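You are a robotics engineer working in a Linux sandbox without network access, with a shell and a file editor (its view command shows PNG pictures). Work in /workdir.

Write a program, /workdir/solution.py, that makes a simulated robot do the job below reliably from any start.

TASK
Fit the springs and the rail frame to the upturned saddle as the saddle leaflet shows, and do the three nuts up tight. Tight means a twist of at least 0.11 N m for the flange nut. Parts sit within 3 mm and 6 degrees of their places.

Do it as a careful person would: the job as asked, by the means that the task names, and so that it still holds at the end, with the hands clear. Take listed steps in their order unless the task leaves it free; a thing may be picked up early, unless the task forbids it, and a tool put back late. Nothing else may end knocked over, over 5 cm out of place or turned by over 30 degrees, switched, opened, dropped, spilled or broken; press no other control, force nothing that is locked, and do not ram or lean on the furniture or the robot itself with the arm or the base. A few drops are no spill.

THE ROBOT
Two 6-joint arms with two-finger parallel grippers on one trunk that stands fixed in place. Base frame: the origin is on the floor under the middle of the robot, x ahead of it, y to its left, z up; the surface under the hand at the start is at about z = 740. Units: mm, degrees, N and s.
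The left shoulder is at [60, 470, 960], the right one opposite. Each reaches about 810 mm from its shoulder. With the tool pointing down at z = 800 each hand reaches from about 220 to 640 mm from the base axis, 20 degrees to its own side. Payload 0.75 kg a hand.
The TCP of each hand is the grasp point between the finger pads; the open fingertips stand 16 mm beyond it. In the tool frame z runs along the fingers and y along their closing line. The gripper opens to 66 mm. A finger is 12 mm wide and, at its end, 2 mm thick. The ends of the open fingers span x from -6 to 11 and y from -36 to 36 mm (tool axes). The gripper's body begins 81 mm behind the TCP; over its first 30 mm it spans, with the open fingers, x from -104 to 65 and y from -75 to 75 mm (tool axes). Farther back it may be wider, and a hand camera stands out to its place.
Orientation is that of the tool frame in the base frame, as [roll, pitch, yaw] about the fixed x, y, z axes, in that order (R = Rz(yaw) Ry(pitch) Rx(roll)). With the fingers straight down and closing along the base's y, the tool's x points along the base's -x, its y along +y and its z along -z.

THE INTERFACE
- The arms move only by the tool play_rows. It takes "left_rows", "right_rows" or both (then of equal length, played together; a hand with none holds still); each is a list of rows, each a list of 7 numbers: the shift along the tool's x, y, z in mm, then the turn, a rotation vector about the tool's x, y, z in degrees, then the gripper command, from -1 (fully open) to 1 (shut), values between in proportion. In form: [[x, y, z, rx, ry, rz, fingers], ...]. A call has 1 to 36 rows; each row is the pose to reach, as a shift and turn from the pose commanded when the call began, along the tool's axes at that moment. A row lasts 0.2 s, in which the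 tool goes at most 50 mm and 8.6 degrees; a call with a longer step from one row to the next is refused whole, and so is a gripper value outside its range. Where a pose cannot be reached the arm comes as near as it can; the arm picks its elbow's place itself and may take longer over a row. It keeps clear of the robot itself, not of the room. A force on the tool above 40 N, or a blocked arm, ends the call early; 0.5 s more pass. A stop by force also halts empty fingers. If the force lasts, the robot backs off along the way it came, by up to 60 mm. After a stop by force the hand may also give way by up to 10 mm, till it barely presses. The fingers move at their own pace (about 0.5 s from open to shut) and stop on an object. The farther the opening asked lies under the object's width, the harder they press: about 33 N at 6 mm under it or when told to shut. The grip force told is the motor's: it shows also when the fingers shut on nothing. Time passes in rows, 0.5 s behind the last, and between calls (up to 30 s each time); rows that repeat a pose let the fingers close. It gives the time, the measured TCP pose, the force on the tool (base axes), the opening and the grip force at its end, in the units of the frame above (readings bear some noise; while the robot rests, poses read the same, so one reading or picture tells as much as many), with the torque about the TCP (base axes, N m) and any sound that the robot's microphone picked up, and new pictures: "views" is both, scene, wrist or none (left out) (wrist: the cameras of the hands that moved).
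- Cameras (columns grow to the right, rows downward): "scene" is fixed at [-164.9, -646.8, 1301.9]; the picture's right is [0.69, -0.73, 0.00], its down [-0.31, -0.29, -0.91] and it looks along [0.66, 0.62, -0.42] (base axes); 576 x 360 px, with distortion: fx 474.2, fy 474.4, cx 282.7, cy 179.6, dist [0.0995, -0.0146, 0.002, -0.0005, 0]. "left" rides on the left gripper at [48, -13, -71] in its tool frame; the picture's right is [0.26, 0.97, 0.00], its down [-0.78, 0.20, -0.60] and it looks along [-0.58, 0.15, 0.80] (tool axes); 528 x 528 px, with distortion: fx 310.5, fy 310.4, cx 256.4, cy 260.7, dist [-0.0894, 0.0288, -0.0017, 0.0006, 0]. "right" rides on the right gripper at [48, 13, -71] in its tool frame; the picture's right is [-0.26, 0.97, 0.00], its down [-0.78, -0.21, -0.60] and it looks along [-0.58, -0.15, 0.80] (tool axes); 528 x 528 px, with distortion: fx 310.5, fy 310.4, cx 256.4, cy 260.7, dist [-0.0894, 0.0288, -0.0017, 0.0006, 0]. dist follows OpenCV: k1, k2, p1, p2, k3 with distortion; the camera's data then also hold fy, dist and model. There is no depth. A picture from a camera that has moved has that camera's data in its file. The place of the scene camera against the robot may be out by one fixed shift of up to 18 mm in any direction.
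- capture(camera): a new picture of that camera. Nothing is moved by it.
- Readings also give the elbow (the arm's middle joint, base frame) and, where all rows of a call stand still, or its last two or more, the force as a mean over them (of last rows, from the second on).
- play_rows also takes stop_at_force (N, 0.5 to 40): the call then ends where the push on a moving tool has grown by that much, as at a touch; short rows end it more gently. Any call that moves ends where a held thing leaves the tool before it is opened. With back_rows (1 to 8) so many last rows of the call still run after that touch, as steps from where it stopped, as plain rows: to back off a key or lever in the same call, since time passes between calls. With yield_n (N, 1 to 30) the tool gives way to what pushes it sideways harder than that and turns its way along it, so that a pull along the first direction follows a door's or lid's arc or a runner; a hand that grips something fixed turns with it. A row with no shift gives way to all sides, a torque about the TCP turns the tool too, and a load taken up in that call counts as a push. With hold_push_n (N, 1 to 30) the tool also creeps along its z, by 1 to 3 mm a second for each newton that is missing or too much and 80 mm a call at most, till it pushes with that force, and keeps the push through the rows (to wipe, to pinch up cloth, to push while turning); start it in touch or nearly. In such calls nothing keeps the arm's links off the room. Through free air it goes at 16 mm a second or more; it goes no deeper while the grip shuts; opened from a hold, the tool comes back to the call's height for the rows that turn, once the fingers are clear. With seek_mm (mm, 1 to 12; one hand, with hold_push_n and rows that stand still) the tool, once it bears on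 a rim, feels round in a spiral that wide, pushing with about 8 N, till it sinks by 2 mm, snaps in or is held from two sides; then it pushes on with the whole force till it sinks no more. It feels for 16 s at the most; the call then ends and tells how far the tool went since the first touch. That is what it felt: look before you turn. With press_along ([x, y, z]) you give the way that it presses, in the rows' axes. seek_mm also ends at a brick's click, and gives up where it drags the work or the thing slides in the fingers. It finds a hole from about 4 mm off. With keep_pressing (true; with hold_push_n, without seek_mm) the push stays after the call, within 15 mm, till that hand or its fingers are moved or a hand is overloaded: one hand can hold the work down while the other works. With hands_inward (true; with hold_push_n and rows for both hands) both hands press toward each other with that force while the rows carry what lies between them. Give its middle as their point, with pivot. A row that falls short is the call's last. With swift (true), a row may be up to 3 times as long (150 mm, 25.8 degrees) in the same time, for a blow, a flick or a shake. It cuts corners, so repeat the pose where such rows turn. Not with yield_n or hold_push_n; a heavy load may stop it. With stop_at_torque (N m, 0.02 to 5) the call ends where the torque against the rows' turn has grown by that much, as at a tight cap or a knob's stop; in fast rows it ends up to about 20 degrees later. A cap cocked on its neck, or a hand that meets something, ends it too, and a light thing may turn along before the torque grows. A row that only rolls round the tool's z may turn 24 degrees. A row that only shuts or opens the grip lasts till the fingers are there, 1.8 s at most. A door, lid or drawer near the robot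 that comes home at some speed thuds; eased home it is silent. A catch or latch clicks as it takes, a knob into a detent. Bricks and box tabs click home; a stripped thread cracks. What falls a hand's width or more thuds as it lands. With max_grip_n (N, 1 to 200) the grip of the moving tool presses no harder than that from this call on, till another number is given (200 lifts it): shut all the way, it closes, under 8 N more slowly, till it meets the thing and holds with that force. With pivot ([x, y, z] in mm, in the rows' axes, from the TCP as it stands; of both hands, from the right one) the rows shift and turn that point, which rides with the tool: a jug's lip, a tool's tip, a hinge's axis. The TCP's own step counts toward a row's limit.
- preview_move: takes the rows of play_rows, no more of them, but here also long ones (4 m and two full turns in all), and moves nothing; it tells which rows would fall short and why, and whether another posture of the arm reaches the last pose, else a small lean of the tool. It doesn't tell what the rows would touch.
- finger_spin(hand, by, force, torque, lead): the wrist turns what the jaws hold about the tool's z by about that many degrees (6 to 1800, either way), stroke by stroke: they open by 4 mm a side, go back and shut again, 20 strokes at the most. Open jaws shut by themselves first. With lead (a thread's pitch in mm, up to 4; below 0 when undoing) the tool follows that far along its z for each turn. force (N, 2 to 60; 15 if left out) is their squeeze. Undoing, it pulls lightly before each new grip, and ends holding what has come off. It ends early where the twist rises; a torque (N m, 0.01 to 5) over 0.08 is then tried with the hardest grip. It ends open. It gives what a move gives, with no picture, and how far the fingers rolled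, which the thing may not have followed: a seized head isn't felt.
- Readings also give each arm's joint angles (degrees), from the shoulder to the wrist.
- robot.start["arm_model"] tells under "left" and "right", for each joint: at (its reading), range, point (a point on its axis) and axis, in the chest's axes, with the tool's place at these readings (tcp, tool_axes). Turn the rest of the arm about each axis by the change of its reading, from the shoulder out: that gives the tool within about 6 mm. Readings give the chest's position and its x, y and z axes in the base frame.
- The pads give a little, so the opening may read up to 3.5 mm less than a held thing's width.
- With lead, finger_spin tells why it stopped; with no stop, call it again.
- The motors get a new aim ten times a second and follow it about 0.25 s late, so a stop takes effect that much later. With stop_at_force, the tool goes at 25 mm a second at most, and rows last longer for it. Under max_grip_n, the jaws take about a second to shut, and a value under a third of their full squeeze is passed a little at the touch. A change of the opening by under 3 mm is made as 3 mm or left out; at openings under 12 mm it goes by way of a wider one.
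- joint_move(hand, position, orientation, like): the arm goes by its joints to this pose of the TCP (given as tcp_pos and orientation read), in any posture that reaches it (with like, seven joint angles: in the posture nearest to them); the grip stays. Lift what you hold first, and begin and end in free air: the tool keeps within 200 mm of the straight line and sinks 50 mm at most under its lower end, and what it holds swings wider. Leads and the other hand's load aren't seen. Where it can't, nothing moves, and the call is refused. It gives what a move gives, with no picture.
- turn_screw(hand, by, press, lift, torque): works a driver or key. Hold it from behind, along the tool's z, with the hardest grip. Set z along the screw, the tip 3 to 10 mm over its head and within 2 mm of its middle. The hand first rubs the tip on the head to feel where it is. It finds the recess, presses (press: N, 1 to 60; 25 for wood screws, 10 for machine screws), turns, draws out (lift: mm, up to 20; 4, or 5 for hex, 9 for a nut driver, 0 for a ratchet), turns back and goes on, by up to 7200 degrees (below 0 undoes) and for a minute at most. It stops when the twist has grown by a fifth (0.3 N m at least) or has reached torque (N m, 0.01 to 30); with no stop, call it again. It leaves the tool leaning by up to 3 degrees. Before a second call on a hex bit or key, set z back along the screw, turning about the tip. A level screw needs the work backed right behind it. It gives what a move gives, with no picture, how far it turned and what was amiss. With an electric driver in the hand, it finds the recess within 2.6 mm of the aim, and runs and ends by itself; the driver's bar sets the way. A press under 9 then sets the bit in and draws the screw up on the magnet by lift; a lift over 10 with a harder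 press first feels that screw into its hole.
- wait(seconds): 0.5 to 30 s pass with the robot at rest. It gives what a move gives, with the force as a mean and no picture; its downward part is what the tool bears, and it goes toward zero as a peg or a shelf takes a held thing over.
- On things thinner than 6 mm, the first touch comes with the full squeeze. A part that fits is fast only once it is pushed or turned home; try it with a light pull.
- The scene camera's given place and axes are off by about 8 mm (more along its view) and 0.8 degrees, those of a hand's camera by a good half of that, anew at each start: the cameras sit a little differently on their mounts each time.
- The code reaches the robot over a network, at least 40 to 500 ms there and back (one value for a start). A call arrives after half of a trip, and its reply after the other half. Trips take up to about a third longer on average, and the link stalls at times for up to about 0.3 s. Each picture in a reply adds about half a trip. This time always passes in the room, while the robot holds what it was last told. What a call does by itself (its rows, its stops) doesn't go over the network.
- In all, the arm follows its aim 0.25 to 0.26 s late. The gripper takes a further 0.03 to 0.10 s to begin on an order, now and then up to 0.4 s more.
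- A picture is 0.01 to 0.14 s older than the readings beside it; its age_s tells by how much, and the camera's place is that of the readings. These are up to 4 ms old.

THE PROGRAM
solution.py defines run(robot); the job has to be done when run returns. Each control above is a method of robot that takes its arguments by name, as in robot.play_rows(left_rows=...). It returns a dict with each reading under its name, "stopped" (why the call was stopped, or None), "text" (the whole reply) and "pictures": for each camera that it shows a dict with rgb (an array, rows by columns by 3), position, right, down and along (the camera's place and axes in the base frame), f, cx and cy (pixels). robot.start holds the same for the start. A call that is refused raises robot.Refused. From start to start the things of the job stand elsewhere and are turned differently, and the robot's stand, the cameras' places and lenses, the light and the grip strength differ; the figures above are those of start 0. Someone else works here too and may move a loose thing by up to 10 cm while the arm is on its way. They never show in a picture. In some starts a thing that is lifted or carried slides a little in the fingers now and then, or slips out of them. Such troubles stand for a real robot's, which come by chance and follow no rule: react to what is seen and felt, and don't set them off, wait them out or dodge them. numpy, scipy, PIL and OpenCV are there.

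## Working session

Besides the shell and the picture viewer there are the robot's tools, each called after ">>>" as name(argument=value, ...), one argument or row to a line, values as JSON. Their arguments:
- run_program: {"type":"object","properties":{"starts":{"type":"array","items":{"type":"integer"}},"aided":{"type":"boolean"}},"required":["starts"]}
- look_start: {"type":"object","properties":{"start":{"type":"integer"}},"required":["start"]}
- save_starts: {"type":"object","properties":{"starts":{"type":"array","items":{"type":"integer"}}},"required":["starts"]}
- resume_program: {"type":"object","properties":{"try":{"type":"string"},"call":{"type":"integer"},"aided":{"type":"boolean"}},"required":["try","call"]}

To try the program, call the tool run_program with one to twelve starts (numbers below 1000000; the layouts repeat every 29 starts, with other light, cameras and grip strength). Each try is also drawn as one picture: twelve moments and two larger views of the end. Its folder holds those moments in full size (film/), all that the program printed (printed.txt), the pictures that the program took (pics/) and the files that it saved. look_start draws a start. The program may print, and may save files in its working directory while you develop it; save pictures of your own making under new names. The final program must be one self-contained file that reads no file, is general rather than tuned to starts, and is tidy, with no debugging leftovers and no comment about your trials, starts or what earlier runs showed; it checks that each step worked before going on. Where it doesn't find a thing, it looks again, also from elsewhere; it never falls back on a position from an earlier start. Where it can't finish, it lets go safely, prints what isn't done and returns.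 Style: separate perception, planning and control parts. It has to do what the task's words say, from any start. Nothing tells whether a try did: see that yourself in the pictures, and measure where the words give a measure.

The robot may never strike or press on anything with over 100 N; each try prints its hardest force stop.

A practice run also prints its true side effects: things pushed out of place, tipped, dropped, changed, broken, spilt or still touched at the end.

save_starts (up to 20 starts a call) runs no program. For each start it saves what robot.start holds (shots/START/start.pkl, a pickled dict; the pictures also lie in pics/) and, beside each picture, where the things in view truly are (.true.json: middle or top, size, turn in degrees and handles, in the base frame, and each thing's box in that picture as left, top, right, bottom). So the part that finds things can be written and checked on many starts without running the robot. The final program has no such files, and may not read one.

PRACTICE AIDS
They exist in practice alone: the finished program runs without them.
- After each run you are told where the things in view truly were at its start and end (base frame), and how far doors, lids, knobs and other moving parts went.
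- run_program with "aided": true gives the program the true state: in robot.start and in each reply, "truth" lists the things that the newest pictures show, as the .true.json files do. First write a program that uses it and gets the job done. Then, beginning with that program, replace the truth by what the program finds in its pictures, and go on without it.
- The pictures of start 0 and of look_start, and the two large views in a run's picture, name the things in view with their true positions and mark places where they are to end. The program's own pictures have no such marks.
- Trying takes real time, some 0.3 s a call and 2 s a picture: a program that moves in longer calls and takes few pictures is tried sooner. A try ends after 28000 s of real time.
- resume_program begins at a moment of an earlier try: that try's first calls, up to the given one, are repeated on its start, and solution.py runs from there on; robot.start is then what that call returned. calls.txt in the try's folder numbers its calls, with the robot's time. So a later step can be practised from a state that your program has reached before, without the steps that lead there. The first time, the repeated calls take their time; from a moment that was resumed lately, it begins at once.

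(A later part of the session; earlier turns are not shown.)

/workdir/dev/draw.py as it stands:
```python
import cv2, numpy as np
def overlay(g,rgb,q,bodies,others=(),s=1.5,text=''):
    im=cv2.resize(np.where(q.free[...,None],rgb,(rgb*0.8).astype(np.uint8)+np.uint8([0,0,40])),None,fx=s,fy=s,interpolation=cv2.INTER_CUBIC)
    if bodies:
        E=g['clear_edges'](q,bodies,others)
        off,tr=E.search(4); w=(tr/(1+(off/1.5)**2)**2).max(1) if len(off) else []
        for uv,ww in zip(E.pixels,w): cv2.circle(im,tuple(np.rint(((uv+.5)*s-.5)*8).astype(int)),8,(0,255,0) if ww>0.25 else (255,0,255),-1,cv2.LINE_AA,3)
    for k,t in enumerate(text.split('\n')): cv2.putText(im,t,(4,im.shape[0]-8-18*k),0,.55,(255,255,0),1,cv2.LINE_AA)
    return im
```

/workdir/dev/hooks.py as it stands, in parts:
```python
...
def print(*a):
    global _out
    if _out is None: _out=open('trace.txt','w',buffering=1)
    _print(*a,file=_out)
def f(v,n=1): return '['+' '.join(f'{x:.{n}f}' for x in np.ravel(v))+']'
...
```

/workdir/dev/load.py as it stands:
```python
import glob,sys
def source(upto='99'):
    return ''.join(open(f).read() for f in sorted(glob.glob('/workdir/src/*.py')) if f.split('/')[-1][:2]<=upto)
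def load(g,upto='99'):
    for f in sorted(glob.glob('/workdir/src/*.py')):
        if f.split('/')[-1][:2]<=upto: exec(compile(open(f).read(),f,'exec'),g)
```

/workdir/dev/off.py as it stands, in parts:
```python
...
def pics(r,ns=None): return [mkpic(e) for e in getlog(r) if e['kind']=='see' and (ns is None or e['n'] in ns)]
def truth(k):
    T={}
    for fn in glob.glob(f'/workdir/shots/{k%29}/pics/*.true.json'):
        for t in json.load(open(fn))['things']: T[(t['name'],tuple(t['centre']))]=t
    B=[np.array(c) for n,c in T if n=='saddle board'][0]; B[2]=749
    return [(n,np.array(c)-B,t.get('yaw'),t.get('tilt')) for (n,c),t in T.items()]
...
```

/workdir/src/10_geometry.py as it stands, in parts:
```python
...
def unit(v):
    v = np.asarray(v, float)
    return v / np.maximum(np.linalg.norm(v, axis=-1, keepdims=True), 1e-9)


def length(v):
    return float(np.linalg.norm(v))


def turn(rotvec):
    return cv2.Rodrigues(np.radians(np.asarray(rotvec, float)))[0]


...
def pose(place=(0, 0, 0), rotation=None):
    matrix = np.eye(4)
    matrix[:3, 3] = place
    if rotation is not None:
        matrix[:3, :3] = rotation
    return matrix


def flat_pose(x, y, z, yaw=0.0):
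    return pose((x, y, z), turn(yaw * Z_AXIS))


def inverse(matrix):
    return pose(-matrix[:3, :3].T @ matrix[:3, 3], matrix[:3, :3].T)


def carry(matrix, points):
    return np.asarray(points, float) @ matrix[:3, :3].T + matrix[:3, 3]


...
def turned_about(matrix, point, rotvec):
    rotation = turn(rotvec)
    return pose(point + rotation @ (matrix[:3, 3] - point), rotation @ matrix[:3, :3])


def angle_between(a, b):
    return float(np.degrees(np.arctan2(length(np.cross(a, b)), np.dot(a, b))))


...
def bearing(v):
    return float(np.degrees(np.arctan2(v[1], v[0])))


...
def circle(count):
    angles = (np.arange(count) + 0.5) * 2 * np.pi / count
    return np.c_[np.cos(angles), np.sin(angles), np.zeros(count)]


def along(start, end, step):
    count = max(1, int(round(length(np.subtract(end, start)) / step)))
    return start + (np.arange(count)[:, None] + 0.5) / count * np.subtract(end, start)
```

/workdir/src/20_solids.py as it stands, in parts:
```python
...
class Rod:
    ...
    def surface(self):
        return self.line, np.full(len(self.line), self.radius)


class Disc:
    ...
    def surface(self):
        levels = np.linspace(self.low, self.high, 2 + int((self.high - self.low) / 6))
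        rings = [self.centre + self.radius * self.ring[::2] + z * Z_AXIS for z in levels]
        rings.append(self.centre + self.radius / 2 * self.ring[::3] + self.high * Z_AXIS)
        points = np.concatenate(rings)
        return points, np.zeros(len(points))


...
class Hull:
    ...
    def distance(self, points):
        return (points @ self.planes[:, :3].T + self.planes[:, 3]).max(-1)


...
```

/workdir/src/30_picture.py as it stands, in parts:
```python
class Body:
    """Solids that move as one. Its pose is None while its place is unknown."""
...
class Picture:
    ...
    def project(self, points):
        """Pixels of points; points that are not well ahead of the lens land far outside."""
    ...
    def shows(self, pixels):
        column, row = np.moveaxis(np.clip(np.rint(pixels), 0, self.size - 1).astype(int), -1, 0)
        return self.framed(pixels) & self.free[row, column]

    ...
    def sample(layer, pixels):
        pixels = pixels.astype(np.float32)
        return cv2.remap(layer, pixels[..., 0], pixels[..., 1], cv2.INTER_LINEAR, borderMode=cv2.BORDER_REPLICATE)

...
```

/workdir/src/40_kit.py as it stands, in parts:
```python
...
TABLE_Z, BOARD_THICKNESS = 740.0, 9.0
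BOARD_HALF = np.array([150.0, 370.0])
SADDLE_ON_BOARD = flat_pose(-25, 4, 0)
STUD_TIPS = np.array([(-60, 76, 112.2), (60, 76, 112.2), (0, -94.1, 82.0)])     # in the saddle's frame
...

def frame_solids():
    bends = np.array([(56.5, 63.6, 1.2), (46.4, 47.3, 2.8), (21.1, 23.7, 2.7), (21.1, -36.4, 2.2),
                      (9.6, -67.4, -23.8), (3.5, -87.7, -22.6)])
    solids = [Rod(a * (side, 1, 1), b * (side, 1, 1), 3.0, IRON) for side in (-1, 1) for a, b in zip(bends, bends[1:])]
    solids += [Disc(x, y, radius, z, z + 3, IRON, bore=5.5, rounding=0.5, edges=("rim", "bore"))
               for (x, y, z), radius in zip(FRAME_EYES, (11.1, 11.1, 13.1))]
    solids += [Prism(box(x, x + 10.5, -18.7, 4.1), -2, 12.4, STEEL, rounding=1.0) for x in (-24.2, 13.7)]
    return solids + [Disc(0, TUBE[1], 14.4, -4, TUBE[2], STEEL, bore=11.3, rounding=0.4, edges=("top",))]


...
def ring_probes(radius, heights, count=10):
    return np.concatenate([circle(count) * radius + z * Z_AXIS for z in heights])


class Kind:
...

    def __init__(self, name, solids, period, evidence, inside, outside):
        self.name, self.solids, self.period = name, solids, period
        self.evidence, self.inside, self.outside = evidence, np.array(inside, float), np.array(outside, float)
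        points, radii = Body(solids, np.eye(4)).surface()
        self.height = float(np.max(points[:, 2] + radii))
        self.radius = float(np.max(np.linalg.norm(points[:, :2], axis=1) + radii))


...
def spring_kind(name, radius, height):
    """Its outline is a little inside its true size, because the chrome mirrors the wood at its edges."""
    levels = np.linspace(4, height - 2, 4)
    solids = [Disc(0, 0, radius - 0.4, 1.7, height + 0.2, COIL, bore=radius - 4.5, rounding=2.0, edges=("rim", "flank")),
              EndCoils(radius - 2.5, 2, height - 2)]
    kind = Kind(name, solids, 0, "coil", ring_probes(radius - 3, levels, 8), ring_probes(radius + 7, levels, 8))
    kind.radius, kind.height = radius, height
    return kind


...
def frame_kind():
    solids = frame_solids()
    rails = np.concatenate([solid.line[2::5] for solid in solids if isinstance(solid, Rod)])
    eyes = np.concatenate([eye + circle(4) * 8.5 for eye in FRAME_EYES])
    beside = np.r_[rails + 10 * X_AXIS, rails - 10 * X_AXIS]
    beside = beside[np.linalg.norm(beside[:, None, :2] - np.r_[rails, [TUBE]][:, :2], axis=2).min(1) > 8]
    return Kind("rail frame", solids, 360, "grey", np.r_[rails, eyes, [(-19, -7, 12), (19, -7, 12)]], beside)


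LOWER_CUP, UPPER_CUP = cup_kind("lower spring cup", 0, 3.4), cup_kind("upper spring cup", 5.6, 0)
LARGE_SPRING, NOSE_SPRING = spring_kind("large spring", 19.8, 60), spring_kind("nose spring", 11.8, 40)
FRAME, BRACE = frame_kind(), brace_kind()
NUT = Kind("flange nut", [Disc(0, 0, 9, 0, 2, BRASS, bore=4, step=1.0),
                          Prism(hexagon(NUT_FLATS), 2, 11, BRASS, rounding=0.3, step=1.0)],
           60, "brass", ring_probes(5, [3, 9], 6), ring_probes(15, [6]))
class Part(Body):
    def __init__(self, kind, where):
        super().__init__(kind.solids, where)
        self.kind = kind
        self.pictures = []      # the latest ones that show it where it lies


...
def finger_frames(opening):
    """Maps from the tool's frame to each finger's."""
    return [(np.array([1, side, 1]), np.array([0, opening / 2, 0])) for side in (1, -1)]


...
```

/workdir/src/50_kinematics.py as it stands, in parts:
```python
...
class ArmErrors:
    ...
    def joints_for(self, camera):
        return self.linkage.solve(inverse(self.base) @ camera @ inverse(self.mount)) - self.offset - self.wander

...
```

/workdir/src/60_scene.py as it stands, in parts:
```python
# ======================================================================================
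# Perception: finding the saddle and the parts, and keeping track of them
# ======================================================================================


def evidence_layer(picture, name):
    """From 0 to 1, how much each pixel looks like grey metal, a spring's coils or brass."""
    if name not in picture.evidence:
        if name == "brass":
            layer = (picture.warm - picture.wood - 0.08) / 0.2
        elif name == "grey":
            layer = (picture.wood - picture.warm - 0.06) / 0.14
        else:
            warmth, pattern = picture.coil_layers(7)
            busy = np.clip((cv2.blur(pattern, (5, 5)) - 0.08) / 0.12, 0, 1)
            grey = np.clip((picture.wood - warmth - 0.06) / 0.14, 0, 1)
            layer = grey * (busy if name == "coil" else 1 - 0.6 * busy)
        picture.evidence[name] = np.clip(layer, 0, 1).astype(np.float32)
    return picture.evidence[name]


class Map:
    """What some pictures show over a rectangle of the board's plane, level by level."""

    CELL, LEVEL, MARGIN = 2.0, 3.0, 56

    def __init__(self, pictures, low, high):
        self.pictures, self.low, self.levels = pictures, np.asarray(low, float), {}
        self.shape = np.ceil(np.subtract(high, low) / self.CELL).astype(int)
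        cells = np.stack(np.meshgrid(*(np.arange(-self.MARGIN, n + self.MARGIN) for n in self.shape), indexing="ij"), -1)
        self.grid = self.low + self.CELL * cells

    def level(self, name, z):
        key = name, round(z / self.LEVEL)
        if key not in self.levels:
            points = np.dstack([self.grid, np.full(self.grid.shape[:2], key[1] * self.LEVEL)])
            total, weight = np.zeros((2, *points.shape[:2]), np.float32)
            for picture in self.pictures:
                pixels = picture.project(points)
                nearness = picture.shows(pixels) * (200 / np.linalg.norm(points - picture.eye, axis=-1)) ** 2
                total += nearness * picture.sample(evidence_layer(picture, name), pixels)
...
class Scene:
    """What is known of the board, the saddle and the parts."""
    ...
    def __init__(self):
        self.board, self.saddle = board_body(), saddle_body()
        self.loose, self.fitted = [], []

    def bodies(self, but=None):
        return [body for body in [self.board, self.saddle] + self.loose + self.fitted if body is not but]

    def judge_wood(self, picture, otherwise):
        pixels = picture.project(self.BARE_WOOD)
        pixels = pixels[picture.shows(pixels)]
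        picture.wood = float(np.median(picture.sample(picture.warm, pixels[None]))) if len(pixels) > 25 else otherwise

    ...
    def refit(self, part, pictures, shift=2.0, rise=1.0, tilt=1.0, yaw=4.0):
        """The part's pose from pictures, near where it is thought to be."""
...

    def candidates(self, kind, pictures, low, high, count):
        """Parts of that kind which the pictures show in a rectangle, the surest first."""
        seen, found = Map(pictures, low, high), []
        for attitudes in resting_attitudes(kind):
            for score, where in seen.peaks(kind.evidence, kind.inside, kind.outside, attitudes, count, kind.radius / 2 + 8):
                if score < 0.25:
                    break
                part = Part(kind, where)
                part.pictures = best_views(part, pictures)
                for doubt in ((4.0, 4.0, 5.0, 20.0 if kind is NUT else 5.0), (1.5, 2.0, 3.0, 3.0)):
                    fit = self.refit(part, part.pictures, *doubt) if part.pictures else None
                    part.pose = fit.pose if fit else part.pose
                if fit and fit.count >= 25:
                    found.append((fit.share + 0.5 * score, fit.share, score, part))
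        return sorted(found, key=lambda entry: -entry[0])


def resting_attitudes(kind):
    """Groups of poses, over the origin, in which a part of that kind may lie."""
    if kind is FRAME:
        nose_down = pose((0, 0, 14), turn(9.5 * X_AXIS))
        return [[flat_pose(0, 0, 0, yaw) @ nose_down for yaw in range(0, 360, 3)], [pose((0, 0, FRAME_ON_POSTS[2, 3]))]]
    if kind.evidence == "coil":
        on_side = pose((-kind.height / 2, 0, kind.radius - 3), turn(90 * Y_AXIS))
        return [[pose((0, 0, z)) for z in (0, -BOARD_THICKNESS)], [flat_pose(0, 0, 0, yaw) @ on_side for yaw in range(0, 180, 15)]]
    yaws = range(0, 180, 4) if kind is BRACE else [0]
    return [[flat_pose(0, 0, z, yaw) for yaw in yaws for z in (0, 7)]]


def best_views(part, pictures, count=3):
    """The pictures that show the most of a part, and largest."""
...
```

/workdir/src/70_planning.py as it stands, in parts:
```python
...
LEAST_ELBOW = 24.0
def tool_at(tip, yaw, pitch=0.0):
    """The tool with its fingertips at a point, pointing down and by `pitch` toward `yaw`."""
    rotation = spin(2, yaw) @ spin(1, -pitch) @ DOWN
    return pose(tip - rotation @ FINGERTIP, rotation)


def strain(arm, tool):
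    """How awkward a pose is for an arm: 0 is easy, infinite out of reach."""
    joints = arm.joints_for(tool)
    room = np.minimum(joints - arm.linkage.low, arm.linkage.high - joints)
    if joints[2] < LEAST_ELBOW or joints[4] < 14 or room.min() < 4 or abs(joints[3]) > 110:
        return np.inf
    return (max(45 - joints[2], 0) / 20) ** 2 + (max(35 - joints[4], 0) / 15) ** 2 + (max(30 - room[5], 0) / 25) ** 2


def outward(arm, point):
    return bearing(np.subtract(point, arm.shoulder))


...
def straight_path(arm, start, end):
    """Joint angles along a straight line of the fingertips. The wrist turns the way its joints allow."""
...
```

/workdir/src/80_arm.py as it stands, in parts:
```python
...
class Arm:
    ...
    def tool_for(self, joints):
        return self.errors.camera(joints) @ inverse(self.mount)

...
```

View /workdir/tmp/a.png

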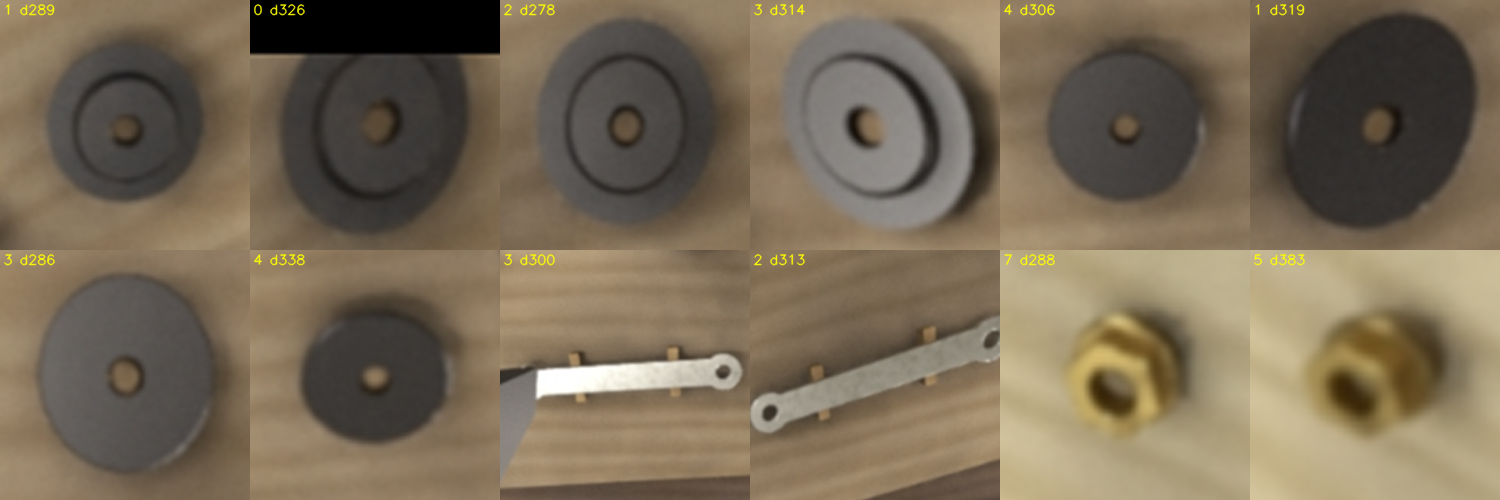

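```bash
cd /workdir && python3 - <<'E'
def sub(fn,a,b,n=1):
    s=open(fn).read(); assert a in s,(fn,a); open(fn,'w').write(s.replace(a,b,n))
sub('src/40_kit.py','''def frame_solids():''','''def surroundings():
    """Points and radii of what is not drawn: the low seats of the parts, the leaflet and what lies beyond it."""
    def patch(xs, ys, z, radius):
        return [(x, y, z, radius) for x in xs for y in ys]

    seats = patch((-95, -20), (190, 330), 6, 11) + patch((56, 63, 70, 77, 84), (253, 317), 6, 4)
    seats += patch((75,), (-177, -239, -301), 6, 7)
    leaflet = [(176 + 0.53 * z, y, z - 9, 10) for z in range(0, 300, 12) for y in range(-490, -59, 14)]
    beyond = patch(range(200, 300, 14), range(-40, 410, 14), 45, 10) + patch(range(90, 300, 14), range(-560, -499, 14), 30, 10)
    return np.array(seats + leaflet + beyond, float)


def floor_height(points):
    on_board = np.all(np.abs(points[..., :2]) < BOARD_HALF + 1, -1)
    on_table = (points[..., 0] > TABLE_CORNER[0] - 8) & (points[..., 1] < TABLE_CORNER[1] + 8)
    return np.where(on_board, 0.0, np.where(on_table, -BOARD_THICKNESS, -200.0))


def frame_solids():''')
sub('src/40_kit.py','''SADDLE_ON_BOARD =''','''TABLE_CORNER = np.array([-205.0, 430.0])
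SADDLE_ON_BOARD =''')
sub('src/60_scene.py','''        self.loose, self.fitted = [], []
''','''        self.loose, self.fitted = [], []
        self.surroundings = surroundings()
''')
sub('src/60_scene.py','''    def judge_wood(''','''    def obstacles(self, but=None):
        """Balls (x, y, z, radius) that cover everything standing on the table."""
        return np.concatenate([self.surroundings] + [np.c_[body.surface()] for body in self.bodies(but)])

    def judge_wood(''')
s=open('src/60_scene.py').read()
i=s.index('    def candidates('); j=s.index('def resting_attitudes')
s=s[:i]+'''    def discover(self, kinds, pictures, low, high, wanted):
        """Adds to the loose parts up to `wanted` of these look-alike kinds that the pictures show in a rectangle."""
        kind, seen, found = kinds[0], Map(pictures, low, high), []
        for attitudes in resting_attitudes(kind):
            peaks = seen.peaks(kind.evidence, kind.inside, kind.outside, attitudes, wanted + 6, kind.radius / 2 + 8)
            guesses = [(score, Part(kind, where)) for score, where in peaks if score > kind.least_score]
            for score, part in [guess for guess in guesses if not self.overlaps(guess[1])][:wanted + 1]:
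                views = best_views(part, pictures)
                if views and kind is LOWER_CUP and not shows_spigot(part, views):
                    part = Part(UPPER_CUP, part.pose)
                for doubt in ((4.0, 4.0, 5.0, 20.0 if kind is NUT else 5.0), (1.5, 2.0, 3.0, 3.0)) if views else ():
                    fit = self.refit(part, views, *doubt)
                    part.pose = fit.pose
                if views and fit.count >= 25 and fit.share > part.kind.least_share and part.kind in kinds:
                    found.append((fit.share + 0.5 * score, part))
        added = []
        for _, part in sorted(found, key=lambda entry: -entry[0]):
            if len(added) < wanted and not self.overlaps(part):
                added.append(part)
                self.loose.append(part)
        return added

    def overlaps(self, part):
        """Whether something known stands where the part would be."""
        core = carry(part.pose, part.kind.inside)
        studs = carry(self.saddle.pose, STUD_TIPS)
        plate = carry(self.saddle.pose, [(x, y, 0) for x in range(-72, 73, 12) for y in (66, 80, 94)])
        posts = np.array([solid.centre for solid in self.board.solids if isinstance(solid, Disc)])
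        if part.kind is not FRAME and np.linalg.norm((np.r_[studs, plate, posts] - core.mean(0))[:, :2], axis=1).min() < 11:
            return True
        for other in self.loose + self.fitted:
            gaps = np.linalg.norm((core[:, None] - carry(other.pose, other.kind.inside))[..., :2], axis=2).min(1)
            middle = length((core.mean(0) - carry(other.pose, other.kind.inside).mean(0))[:2])
            if np.mean(gaps < 6) > 0.5 or (other.kind.period == 0 and middle < other.kind.radius):
                return True
        return False


def shows_spigot(cup, pictures):
    """Whether a cup has the dark ring of a spigot on its upper side."""
    spokes = circle(24)[:, None] * np.arange(9, 19, 0.5)[:, None] + 7 * Z_AXIS
    depths = []
    for picture in pictures:
        pixels = picture.project(carry(cup.pose, spokes))
        values = picture.sample(picture.bright, pixels)[picture.shows(pixels).all(1)]
        depths += list(1 - values[:, 2:-2].min(1) / np.minimum(values[:, :4].mean(1), values[:, -4:].mean(1)))
    cup.dbg = np.median(depths) if depths else 0
    return bool(depths) and np.median(depths) > 0.06


'''+s[j:]
open('src/60_scene.py','w').write(s)
sub('src/40_kit.py','''    def __init__(self, name, solids, period, evidence, inside, outside):
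        self.name, self.solids, self.period = name, solids, period
''','''    def __init__(self, name, solids, period, evidence, inside, outside, least_score=0.45, least_share=0.5):
        self.name, self.solids, self.period = name, solids, period
        self.least_score, self.least_share = least_score, least_share
''')
sub('src/40_kit.py','''ring_probes(radius + 7, levels, 8))''','''ring_probes(radius + 7, levels, 8), 0.25, 0.3)''')
sub('src/40_kit.py','''[(-19, -7, 12), (19, -7, 12)]], beside)''','''[(-19, -7, 12), (19, -7, 12)]], beside, 0.15)''')
sub('src/40_kit.py','''        self.pictures = []      # the latest ones that show it where it lies
''','')
E
cat > dev/t_detect.py <<'E'
from off import *
for r in sys.argv[1:]:
    Ps=pics(r); S=Scene(); T=truth(int(r.split('start')[1])); print(r)
    for kinds,cnt in (((FRAME,),1),((LARGE_SPRING,),2),((LOWER_CUP,UPPER_CUP),4),((BRACE,),1),((NOSE_SPRING,),1),((NUT,),3)):
        t0=time.time(); C=S.discover(kinds,Ps,S.LOW,S.HIGH,cnt); print(' ',kinds[0].name,'%.1fs'%(time.time()-t0))
        for p in C:
            kind=p.kind; c=carry(p.pose,(0,0,kind.height/2)); n,tc,ty,tt=min(T,key=lambda t:length(t[1]-c))
            if kind in (LOWER_CUP,UPPER_CUP): shows_spigot(p,best_views(p,Ps))
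            print(f'     {kind.name} {f(c)} tilt {angle_between(p.pose[:3,2],Z_AXIS):.0f} yaw {bearing(p.pose[:3,0]):.0f} | {n} {f(c-tc)} {ty} {tt}',getattr(p,'dbg',''))
E
cd dev && python3 t_detect.py 007_start0 007_start3 007_start7 007_start16
```

```text
007_start0
  rail frame 4.9s
     rail frame [-71.9 -276.4 27.6] tilt 10 yaw -139 | rail frame [8.1 -9.4 12.6] 131.0 10 
  large spring 4.4s
     large spring [116.0 137.9 31.3] tilt 2 yaw -0 | large coil spring [0.0 0.9 1.3] -131.0 0 
     large spring [-178.9 227.8 21.2] tilt 1 yaw -0 | large coil spring [0.1 -0.2 0.2] 24.0 0 
  lower spring cup 1.3s
     lower spring cup [-94.8 190.2 13.6] tilt 4 yaw -0 | spring cup [0.2 0.2 1.6] -90.0 0 0.17844519
     upper spring cup [-95.0 330.0 8.6] tilt 1 yaw -0 | spring cup [-0.0 -0.0 0.6] -90.0 180 0.0041308105
     upper spring cup [-19.9 330.0 8.3] tilt 1 yaw -0 | spring cup [0.1 0.0 0.3] -90.0 180 0.0010035336
     lower spring cup [-19.6 190.1 12.5] tilt 2 yaw -0 | spring cup [0.4 0.1 0.5] -90.0 0 0.239234
  cross brace 1.2s
     cross brace [70.6 285.4 11.7] tilt 3 yaw 90 | cross brace [0.6 0.4 0.7] -90.0 0 
  nose spring 2.2s
     nose spring [129.2 -46.8 20.3] tilt 2 yaw 0 | small nose spring [0.2 0.2 0.3] -138.0 0 
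  flange nut 1.2s
     flange nut [75.3 -239.3 14.3] tilt 4 yaw 1 | flange nut [0.3 -0.3 1.3] -90.0 0 
     flange nut [75.8 -301.5 12.7] tilt 0 yaw 0 | flange nut [0.8 -0.5 -0.3] -90.0 0 
     flange nut [74.9 -176.8 14.0] tilt 4 yaw -2 | flange nut [-0.1 0.2 1.0] -90.0 0 
007_start3
  rail frame 4.1s
     rail frame [-49.3 -249.3 37.6] tilt 17 yaw -9 | rail frame [5.7 9.7 13.6] -98.0 16 
  large spring 3.4s
     large spring [-165.0 387.8 20.2] tilt 9 yaw -0 | large coil spring [2.0 4.8 -0.8] 91.0 0 
     large spring [-20.0 260.4 30.6] tilt 0 yaw -0 | large coil spring [0.0 0.4 0.6] -90.0 0 
  lower spring cup 0.9s
     lower spring cup [-94.9 190.0 12.5] tilt 1 yaw 0 | spring cup [0.1 0.0 0.5] -90.0 0 0.22012094
     upper spring cup [-20.0 330.0 8.1] tilt 1 yaw 0 | spring cup [-0.0 -0.0 0.1] -90.0 180 0.002103448
     upper spring cup [-95.3 329.9 8.9] tilt 2 yaw -0 | spring cup [-0.3 -0.1 0.9] -90.0 180 0.0032832026
     lower spring cup [-19.7 190.2 12.7] tilt 3 yaw -0 | spring cup [0.3 0.2 0.7] -90.0 0 0.28645316
  cross brace 1.0s
     cross brace [70.5 285.3 11.5] tilt 3 yaw 90 | cross brace [0.5 0.3 0.5] -90.0 0 
  nose spring 2.8s
     nose spring [-179.7 -36.4 6.5] tilt 93 yaw -178 | small nose spring [-0.7 -3.4 4.5] -90.0 90 
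  flange nut 1.3s
     flange nut [75.1 -177.0 14.4] tilt 3 yaw -3 | flange nut [0.1 -0.0 1.4] -90.0 0 
     flange nut [75.0 -301.3 14.2] tilt 7 yaw -2 | flange nut [-0.0 -0.3 1.2] -90.0 0 
     flange nut [75.2 -239.4 14.3] tilt 5 yaw -1 | flange nut [0.2 -0.4 1.3] -90.0 0 
007_start7
  rail frame 4.3s
     rail frame [-35.5 -277.1 28.1] tilt 10 yaw -93 | rail frame [12.5 -1.1 13.1] 177.0 10 
  large spring 4.2s
     large spring [-175.9 213.3 21.1] tilt 2 yaw 0 | large coil spring [0.1 0.3 0.1] 103.0 0 
     large spring [-93.9 260.7 28.3] tilt 1 yaw 0 | large coil spring [1.1 0.7 -1.7] -90.0 0 
  lower spring cup 1.0s
     upper spring cup [-94.6 330.3 8.6] tilt 2 yaw -0 | spring cup [0.4 0.3 0.6] -90.0 180 0.005749196
     upper spring cup [-20.0 330.2 9.0] tilt 1 yaw -0 | spring cup [-0.0 0.2 1.0] -90.0 180 0.0105243325
     lower spring cup [-94.7 190.1 13.9] tilt 3 yaw 0 | spring cup [0.3 0.1 1.9] -90.0 0 0.115077645
     lower spring cup [-19.6 190.1 13.1] tilt 2 yaw -0 | spring cup [0.4 0.1 1.1] -90.0 0 0.19751477
  cross brace 1.0s
     cross brace [70.4 285.4 12.0] tilt 3 yaw 90 | cross brace [0.4 0.4 1.0] -90.0 0 
  nose spring 2.6s
     nose spring [-46.6 248.4 20.9] tilt 2 yaw -0 | small nose spring [0.4 0.4 0.9] 170.0 0 
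  flange nut 1.3s
     flange nut [75.2 -177.0 14.7] tilt 3 yaw -2 | flange nut [0.2 -0.0 1.7] -90.0 0 
     flange nut [75.1 -239.3 14.5] tilt 3 yaw -1 | flange nut [0.1 -0.3 1.5] -90.0 0 
     flange nut [75.1 -301.2 14.2] tilt 5 yaw -2 | flange nut [0.1 -0.2 1.2] -90.0 0 
007_start16
  rail frame 4.4s
     rail frame [-85.5 -341.1 26.6] tilt 12 yaw 78 | rail frame [-12.5 1.9 12.6] -12.0 12 
  large spring 3.7s
     large spring [-177.6 48.6 22.7] tilt 2 yaw 0 | large coil spring [-0.6 0.6 1.7] -54.0 0 
     large spring [-152.1 399.2 30.8] tilt 3 yaw 0 | large coil spring [-1.1 5.2 5.8] -86.0 14 
  lower spring cup 1.0s
     upper spring cup [-94.7 330.8 8.3] tilt 2 yaw 0 | spring cup [0.3 0.8 0.3] -90.0 180 0.005436361
     lower spring cup [-94.7 190.3 12.7] tilt 3 yaw -0 | spring cup [0.3 0.3 0.7] -90.0 0 0.21488547
     upper spring cup [-20.6 330.0 11.2] tilt 5 yaw -0 | spring cup [-0.6 -0.0 3.2] -90.0 180 0.003565997
     lower spring cup [-20.3 190.4 14.9] tilt 3 yaw -0 | spring cup [-0.3 0.4 2.9] -90.0 0 0.2346276
  cross brace 1.0s
     cross brace [69.4 285.3 13.8] tilt 1 yaw 90 | cross brace [-0.6 0.3 2.8] -90.0 0 
  nose spring 2.6s
  flange nut 1.3s
     flange nut [75.0 -239.2 14.7] tilt 3 yaw -1 | flange nut [0.0 -0.2 1.7] -90.0 0 
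     flange nut [75.5 -176.8 13.6] tilt 8 yaw 0 | flange nut [0.5 0.2 0.6] -90.0 0 
     flange nut [74.5 -301.1 15.1] tilt 4 yaw 0 | flange nut [-0.5 -0.1 2.1] -90.0 0 
```

```bash
cd /workdir && python3 - <<'E'
def sub(fn,a,b,n=1):
    s=open(fn).read(); assert a in s,(fn,a); open(fn,'w').write(s.replace(a,b,n))
sub('src/60_scene.py','    cup.dbg = np.median(depths) if depths else 0\n','')
sub('dev/t_detect.py',",getattr(p,'dbg','')",'')
s=open('src/70_planning.py').read()
i=s.index('def strain('); j=s.index('def outward(')
s=s[:i]+'''def raised(poses, height):
    return pose((0, 0, height)) @ poses


def excess(values, scale):
    return (np.maximum(values, 0) / scale) ** 2


def strain(arm, tools):
    """How awkward a pose, or each of a stack of poses, is for an arm: 0 is easy, infinite out of reach."""
    joints = arm.joints_for(tools)
    room = np.minimum(joints - arm.linkage.low, arm.linkage.high - joints)
    _, _, elbow, forearm, wrist, _ = joints.T
    reachable = (elbow > LEAST_ELBOW) & (wrist > 14) & (room.min(-1) > 4) & (np.abs(forearm) < 110)
    return np.where(reachable, excess(45 - elbow, 20) + excess(35 - wrist, 15) + excess(30 - room[..., 5], 25), np.inf)


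'''+s[j:]
s+='''# ======================================================================================
# Planning: grips, room for the hand, and ways over the obstacles
# ======================================================================================

TIP_HALF_WIDTH = 5.5


def finger_points(corners, opening):
    return np.concatenate([(corners + shift) * mirror for mirror, shift in finger_frames(opening)])


def clearance(tool, openings, balls, between=None):
    """The least gap from the hand to the balls; those marked as `between` may lie between the fingers."""
    local = carry(inverse(tool), balls[:, :3])
    gaps = [hull.distance(local) - balls[:, 3] for hull in HAND_HULLS]
    outer = np.ones(len(balls), bool) if between is None else ~between
    for opening in openings:
        folded = np.c_[local[outer, 0], np.abs(local[outer, 1]) - opening / 2, local[outer, 2]]
        gaps += [hull.distance(folded) - balls[outer, 3] for hull in FINGER_HULLS]
    return float(np.concatenate(gaps + [[100.0]]).min())


def floor_gaps(tool, opening):
    """How high the fingers and the hand's body are over the board or the table."""
    fingers = carry(tool, finger_points(np.concatenate(FINGER_CORNERS), opening))
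    body = carry(tool, np.concatenate(HAND_CORNERS))
    return [float((points[:, 2] - floor_height(points)).min()) for points in (fingers, body)]


class Grips:
    """The ways to take a kind of part, as tool poses in its frame.

    spots: where the lowest corner of the fingertips may be, each with a cost. Grips of one family hold
    the part alike; `flats` are the yaws at which the fingers can close on it.
    """

    def __init__(self, kind, width, spots, yaws=range(0, 360, 15), pitches=range(0, 41, 5), flats=None, own=None):
        self.width, tools, costs, families, usable = width, [], [], [], []
        for (index, (point, cost)), yaw, pitch in itertools.product(enumerate(spots), yaws, pitches):
            tool = tool_at(point + TIP_HALF_WIDTH * abs(np.sin(np.radians(pitch))) * Z_AXIS, yaw, pitch)
            if own is None or clearance(tool, (width, width + 12), own) > 1:
                tools.append(tool)
                costs.append(cost + (pitch / 25) ** 2)
                families.append((index, pitch, yaw % kind.period if kind.period > 60 else 0))
                usable.append(flats is None or yaw in flats)
        self.tools, self.costs, self.usable = np.array(tools), np.array(costs), np.array(usable)
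        self.family = np.unique(families, axis=0, return_inverse=True)[1].ravel()

    def best_of_families(self, costs):
        best = np.full(self.family.max() + 1, np.inf)
        np.minimum.at(best, self.family, costs)
        return best

    def cheapest(self, costs, family):
        return self.tools[np.argmin(np.where(self.family == family, costs, np.inf))]


def on_axis(*levels):
    return [(z * Z_AXIS, cost) for z, cost in levels]


GRIPS = {
    LOWER_CUP: Grips(LOWER_CUP, 42, on_axis((-3.5, 0), (0.4, 2))),
    UPPER_CUP: Grips(UPPER_CUP, 42, on_axis((1.5, 0))),
    LARGE_SPRING: Grips(LARGE_SPRING, 39, on_axis((34, 0), (46, 1))),
    NOSE_SPRING: Grips(NOSE_SPRING, 23.5, on_axis((20, 0), (28, 1))),
    BRACE: Grips(BRACE, 16, on_axis((-3.5, 0), (0.4, 2)), (0, 180), range(-20, 46, 5)),
    NUT: Grips(NUT, NUT_FLATS, on_axis((3, 0)), flats=range(30, 360, 60)),
    FRAME: Grips(FRAME, 28.8, [(TUBE * (1, 1, 0) + z * Z_AXIS, cost) for z, cost in ((6, 0), (14.5, 0.5))],
                 range(0, 360, 10), range(-15, 41, 5), own=np.c_[Body(FRAME.solids[:-1], np.eye(4)).surface()])}


class Berth:
    """A pose at which a part is taken or left, going straight up or down by `rise`."""

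    SLACK = 12.0        # how much wider than the part the fingers are

    def __init__(self, scene, part, where, rise, taking):
        self.scene, self.part, self.where, self.rise, self.taking = scene, part, where, rise, taking
        self.grips, self.known = GRIPS[part.kind], {}
        self.tools = where @ self.grips.tools

    def strains(self, arm):
        costs = strain(arm, self.tools) + strain(arm, raised(self.tools, self.rise)) + self.grips.costs / 2
        return np.where(self.grips.usable | (not self.taking), costs, np.inf)

    def costs(self, arm):
        """The cost of each grip, with the want of room counted in."""
        costs = self.strains(arm)
        for index in np.flatnonzero(np.isfinite(costs)):
            if index not in self.known:
                self.known[index] = self._crowding(self.tools[index])
            costs[index] += self.known[index]
        return costs

    @cached_property
    def _surroundings(self):
        balls = self.scene.obstacles(but=self.part)
        offsets = balls[:, :3] - self.where[:3, 3]
        near = (np.linalg.norm(offsets[:, :2], axis=1) < 230) & (balls[:, 2] + balls[:, 3] > self.where[2, 3] - 25)
        beneath = np.linalg.norm(offsets[near, :2], axis=1) < (self.part.kind.radius + 3 if self.part.kind.period <= 60 else 0)
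        return balls[near], beneath

    def _crowding(self, tool):
        width = self.grips.width
        fingers, body = floor_gaps(tool, width + self.SLACK)
        gap = min(body, *(clearance(raised(tool, z), (width, width + self.SLACK), *self._surroundings) for z in (0, 14)))
        return excess(12 - gap, 5) if gap > 1.5 and fingers > -1 else np.inf


class Move:
    """One arm carries a part from one berth to another, if `cost` is finite."""

    def __init__(self, arm, source, target, roughly=False):
        grips = source.grips
        taking, leaving = (berth.strains(arm) if roughly else berth.costs(arm) for berth in (source, target))
        totals = grips.best_of_families(taking) + grips.best_of_families(leaving)
        family = int(np.argmin(totals))
        self.arm, self.cost, self.grip = arm, float(totals[family]), grips.cheapest(taking, family)
        self.goal = target.where @ grips.cheapest(leaving, family) @ inverse(self.grip)


class Skyline:
    """The height of whatever stands within a margin of each place."""

    CELL, LOW, SHAPE = 4.0, np.array([-420.0, -720.0]), (220, 360)

    def __init__(self, balls, margin):
        heights = np.zeros(self.SHAPE, np.float32)
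        np.maximum.at(heights, self._cells(balls), balls[:, 2] + balls[:, 3])
        size = 2 * int((margin + 6) / self.CELL) + 1
        self.heights = cv2.dilate(heights, cv2.getStructuringElement(cv2.MORPH_ELLIPSE, (size, size))) + margin

    def _cells(self, points):
        return tuple(np.clip(np.rint((points[:, :2] - self.LOW) / self.CELL).astype(int), 0, np.array(self.SHAPE) - 1).T)

    def shortfall(self, points):
        return float((self.heights[self._cells(points)] - points[:, 2]).max())


def hand_points(opening):
    """Points all over the lower side of the hand."""
    def edges(corners):
        return np.concatenate([along(a, b, 14) for a, b in itertools.combinations(corners, 2)] + [corners])

    return np.concatenate([finger_points(edges(corners), opening) for corners in FINGER_CORNERS]
                          + [edges(corners) for corners in HAND_CORNERS])


def way_over(arm, end, balls, margin):
    """Joint angles from where the arm is to a pose, arching over the obstacles with what it holds."""
    points = hand_points(arm.opening)
    if arm.held:
        points = np.r_[points, arm.held.at(arm.hold).surface()[0]]
    tools = np.array([arm.tool_for(joints) for joints in straight_path(arm, arm.tool, end)])
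    skyline = Skyline(balls, margin)
    heights = np.array([tool[2, 3] + max(skyline.shortfall(carry(tool, points)), 0) for tool in tools])
    heights = np.minimum(np.maximum.accumulate(heights), np.maximum.accumulate(heights[::-1])[::-1])
    run = np.r_[0, np.cumsum(np.linalg.norm(np.diff(tools[:, :2, 3], axis=0), axis=1))]
    heights = np.maximum(heights, (heights - 1.5 * np.abs(run[:, None] - run)).max(1))
    tools = [within_reach(arm, raised(tool, height - tool[2, 3])) for tool, height in zip(tools, heights)]
    return [arm.joints, *(arm.joints_for(tool) for tool in tools), arm.joints_for(end)]


def within_reach(arm, tool):
    """The pose, leaned outward about the fingertips as far as the arm needs to reach it."""
    tip = carry(tool, FINGERTIP)
    axis = np.cross(unit((tip - arm.shoulder) * (1, 1, 0)), Z_AXIS)
    leaned = (turned_about(tool, tip, angle * axis) for angle in range(0, 40))
    return next((option for option in leaned if arm.joints_for(option)[2] > LEAST_ELBOW - 4), tool)


'''
open('src/70_planning.py','w').write(s)
E
cat > dev/t_plan.py <<'E'
from off import *
class FakeRobot: pass
def world(k):
    st=pickle.load(open(f'/workdir/shots/{k}/start.pkl','rb')); R=FakeRobot(); R.start=st
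    T={}
    for fn in glob.glob(f'/workdir/shots/{k}/pics/*.true.json'):
        for t in json.load(open(fn))['things']: T[(t['name'],tuple(t['centre']))]=t
    B=[np.array(c) for n,c in T if n=='saddle board'][0]; B[2]=749
    S=Scene(); arms=[Arm(R,s,S) for s in ('left','right')]
    for A in arms: A.errors.base=pose(-B)
    for (n,c),t in T.items():
        c=np.array(c)-B; yaw=t['yaw']+90; tilt=t['tilt']
        kind={'spring cup':LOWER_CUP if tilt<90 else UPPER_CUP,'large coil spring':LARGE_SPRING,'small nose spring':NOSE_SPRING,'rail frame':FRAME,'cross brace':BRACE,'flange nut':NUT}.get(n)
        if kind is None: continue
        if kind is FRAME:
            P=flat_pose(0,0,0,yaw)@pose((0,0,0),turn(tilt*X_AXIS)); P[:3,3]=c-carry(P,(0,-10,-1))
        elif kind is BRACE: P=flat_pose(*(c-(0,0,2)),90)
        else:
            P=pose((0,0,0),turn(tilt*Y_AXIS) if kind.evidence=='coil' else None); P[:3,3]=c-carry(P,(0,0,kind.height/2))
        S.loose.append(Part(kind,P))
    return S,arms,B
def goals():
    G=[]; rear=STUD_TIPS[[1,0]]
    for kind,z in ((LOWER_CUP,28),(LARGE_SPRING,26.3),(UPPER_CUP,80.2)): G+=[(kind,pose((x,y,z)),tz-z+12) for x,y,tz in rear]
    G+=[(NOSE_SPRING,pose((0,-94.1,22.7)),72),(FRAME,pose((0,0,89.2)),35),(BRACE,pose((0,76,92.2)),32)]
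    G+=[(NUT,pose((x,y,z-16)),26) for x,y,z in STUD_TIPS]
    return [(k,SADDLE_ON_BOARD@p,r) for k,p,r in G]
def pit(T): return angle_between(T[:3,2],-Z_AXIS)
if __name__=='__main__':
  for k in map(int,sys.argv[1:]):
    S,arms,B=world(k); t0=time.time(); out=[]
    for kind,g,rise in goals():
        opts=[]
        for p in [p for p in S.loose if p.kind is kind]:
            src,tg=Berth(S,p,p.pose,40,True),Berth(S,p,g,rise,False)
            opts+=[(Move(A,src,tg),p) for A in arms]
        if not opts: out.append('missing'); continue
        m,p=min(opts,key=lambda o:o[0].cost)
        out.append(f"{m.arm.side[0]} {m.cost:.1f} p{pit(m.goal@m.grip):.0f}" if np.isfinite(m.cost) else '   ---   ')
        S.loose.remove(p); p.pose=g; S.fitted.append(p)
    print(k,B[:2],' | '.join(out),'%.0fs'%(time.time()-t0))
E
cd dev && (python3 t_plan.py $(seq 0 14) > ../tmp/p1.txt & python3 t_plan.py $(seq 15 28) > ../tmp/p2.txt; wait; cat ../tmp/p1.txt ../tmp/p2.txt)
```

```text
0 [480.  10.] l 4.5 p10 | l 3.9 p0 | l 0.4 p15 | l 0.6 p20 | l 0.4 p10 | l 0.0 p0 | r 2.7 p35 | r 1.2 p20 | l 0.0 p0 | r 3.6 p35 |    ---    | r 3.0 p0 10s
1 [480. -90.] r 6.9 p35 | l 4.4 p10 | r 1.3 p25 | l 0.3 p10 | l 1.5 p30 | l 0.2 p10 | r 2.7 p35 | r 0.0 p0 | l 1.5 p25 | r 1.2 p20 | r 2.9 p30 | r 3.0 p0 11s
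2 [480. -90.] l 7.6 p25 | l 4.4 p10 | r 1.3 p25 | l 0.4 p10 | l 1.5 p30 | l 0.2 p10 |    ---    | r 0.0 p0 | l 1.5 p25 | r 1.2 p20 | r 2.9 p30 | r 3.0 p0 11s
3 [480.  60.] l 4.0 p0 | l 3.9 p0 | l 0.1 p5 | l 0.0 p5 | l 0.0 p5 | l 0.0 p0 |    ---    | r 2.3 p30 | l 0.0 p0 | r 4.6 p40 |    ---    | r 3.3 p15 11s
4 [480. -90.] l 7.6 p25 | l 4.4 p10 | r 1.3 p25 | l 0.3 p10 | l 1.5 p30 | l 0.2 p10 | r 1.0 p25 | r 0.1 p5 | l 1.5 p25 | r 1.2 p20 | r 2.9 p30 | r 3.0 p0 11s
5 [530.  60.] l 4.7 p15 | l 3.9 p0 | l 0.5 p15 | l 0.0 p0 | l 0.4 p15 | l 0.0 p0 |    ---    |    ---    | l 0.0 p0 |    ---    |    ---    | r 4.0 p20 9s
6 [480. -90.] l 7.0 p30 | l 4.4 p10 | r 1.3 p25 | l 0.4 p10 | l 1.5 p30 | l 0.2 p10 |    ---    | r 0.0 p0 | l 1.6 p30 | r 1.2 p20 | r 2.9 p30 | r 3.0 p0 10s
7 [530.  10.] l 5.1 p20 | l 3.9 p0 | l 1.0 p25 | l 0.0 p0 | l 0.9 p20 | l 0.0 p0 | l 3.4 p40 | r 1.9 p25 | l 0.2 p10 | r 4.2 p35 |    ---    | r 3.4 p15 9s
8 [480.  10.] l 4.5 p10 | l 3.9 p0 | l 0.4 p15 | l 0.0 p5 | l 0.4 p15 | l 0.0 p0 | l 4.8 p40 | r 1.1 p25 | l 0.0 p0 | r 3.5 p35 |    ---    | r 3.0 p0 9s
9 [480. -90.] l 7.0 p30 | l 4.4 p10 | r 1.3 p25 | l 0.3 p10 | l 1.5 p30 | l 0.2 p10 | r 0.1 p5 | r 0.0 p0 | l 1.5 p25 | r 1.2 p20 | r 2.9 p30 | r 3.0 p0 10s
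10 [430. -40.] l 4.5 p10 | l 3.9 p0 | l 0.4 p15 | l 0.0 p5 | l 0.3 p10 | l 0.0 p0 | r 0.6 p20 | r 0.0 p0 | l 0.0 p0 | r 1.2 p20 | r 2.9 p30 | r 3.0 p0 11s
11 [480.  10.] l 4.5 p10 | l 3.9 p0 | l 0.4 p15 | l 0.0 p0 | l 0.4 p15 | l 0.0 p0 | l 2.2 p35 | r 1.2 p20 | l 0.0 p0 | r 3.5 p35 |    ---    | r 3.0 p0 10s
12 [430. -40.] l 4.5 p10 | l 3.9 p0 | l 0.4 p15 | l 2.7 p35 | l 0.3 p10 | l 0.0 p0 | l 2.5 p35 | r 0.0 p0 | l 0.0 p0 | r 1.2 p20 | r 2.9 p30 | r 3.0 p0 10s
13 [480. -90.] l 7.0 p30 | l 4.4 p10 | r 1.5 p30 | l 0.3 p10 | l 1.5 p30 | l 0.2 p10 | r 2.0 p35 | r 0.0 p0 | l 1.5 p25 | r 1.2 p20 | r 2.9 p30 | r 3.0 p0 8s
14 [ 430. -140.] r 4.2 p10 | l 4.5 p15 | l 1.8 p30 | l 0.5 p15 | l 1.6 p30 | l 0.4 p15 |    ---    | r 0.0 p0 | l 2.7 p35 | r 1.2 p20 | r 2.1 p20 | r 3.0 p0 11s
15 [480.  10.] l 4.5 p10 | l 3.9 p0 | l 0.4 p15 | l 0.0 p0 | l 0.4 p10 | l 0.0 p0 | l 2.2 p35 | r 1.2 p20 | l 0.0 p0 | r 3.5 p35 |    ---    | r 3.0 p0 10sTraceback (most recent call last):
  File "/workdir/dev/t_plan.py", line 31, in <module>
    S,arms,B=world(k); t0=time.time(); out=[]
             ~~~~~^^^
  File "/workdir/dev/t_plan.py", line 12, in world
    c=np.array(c)-B; yaw=t['yaw']+90; tilt=t['tilt']
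                         ~^^^^^^^
KeyError: 'yaw'
```

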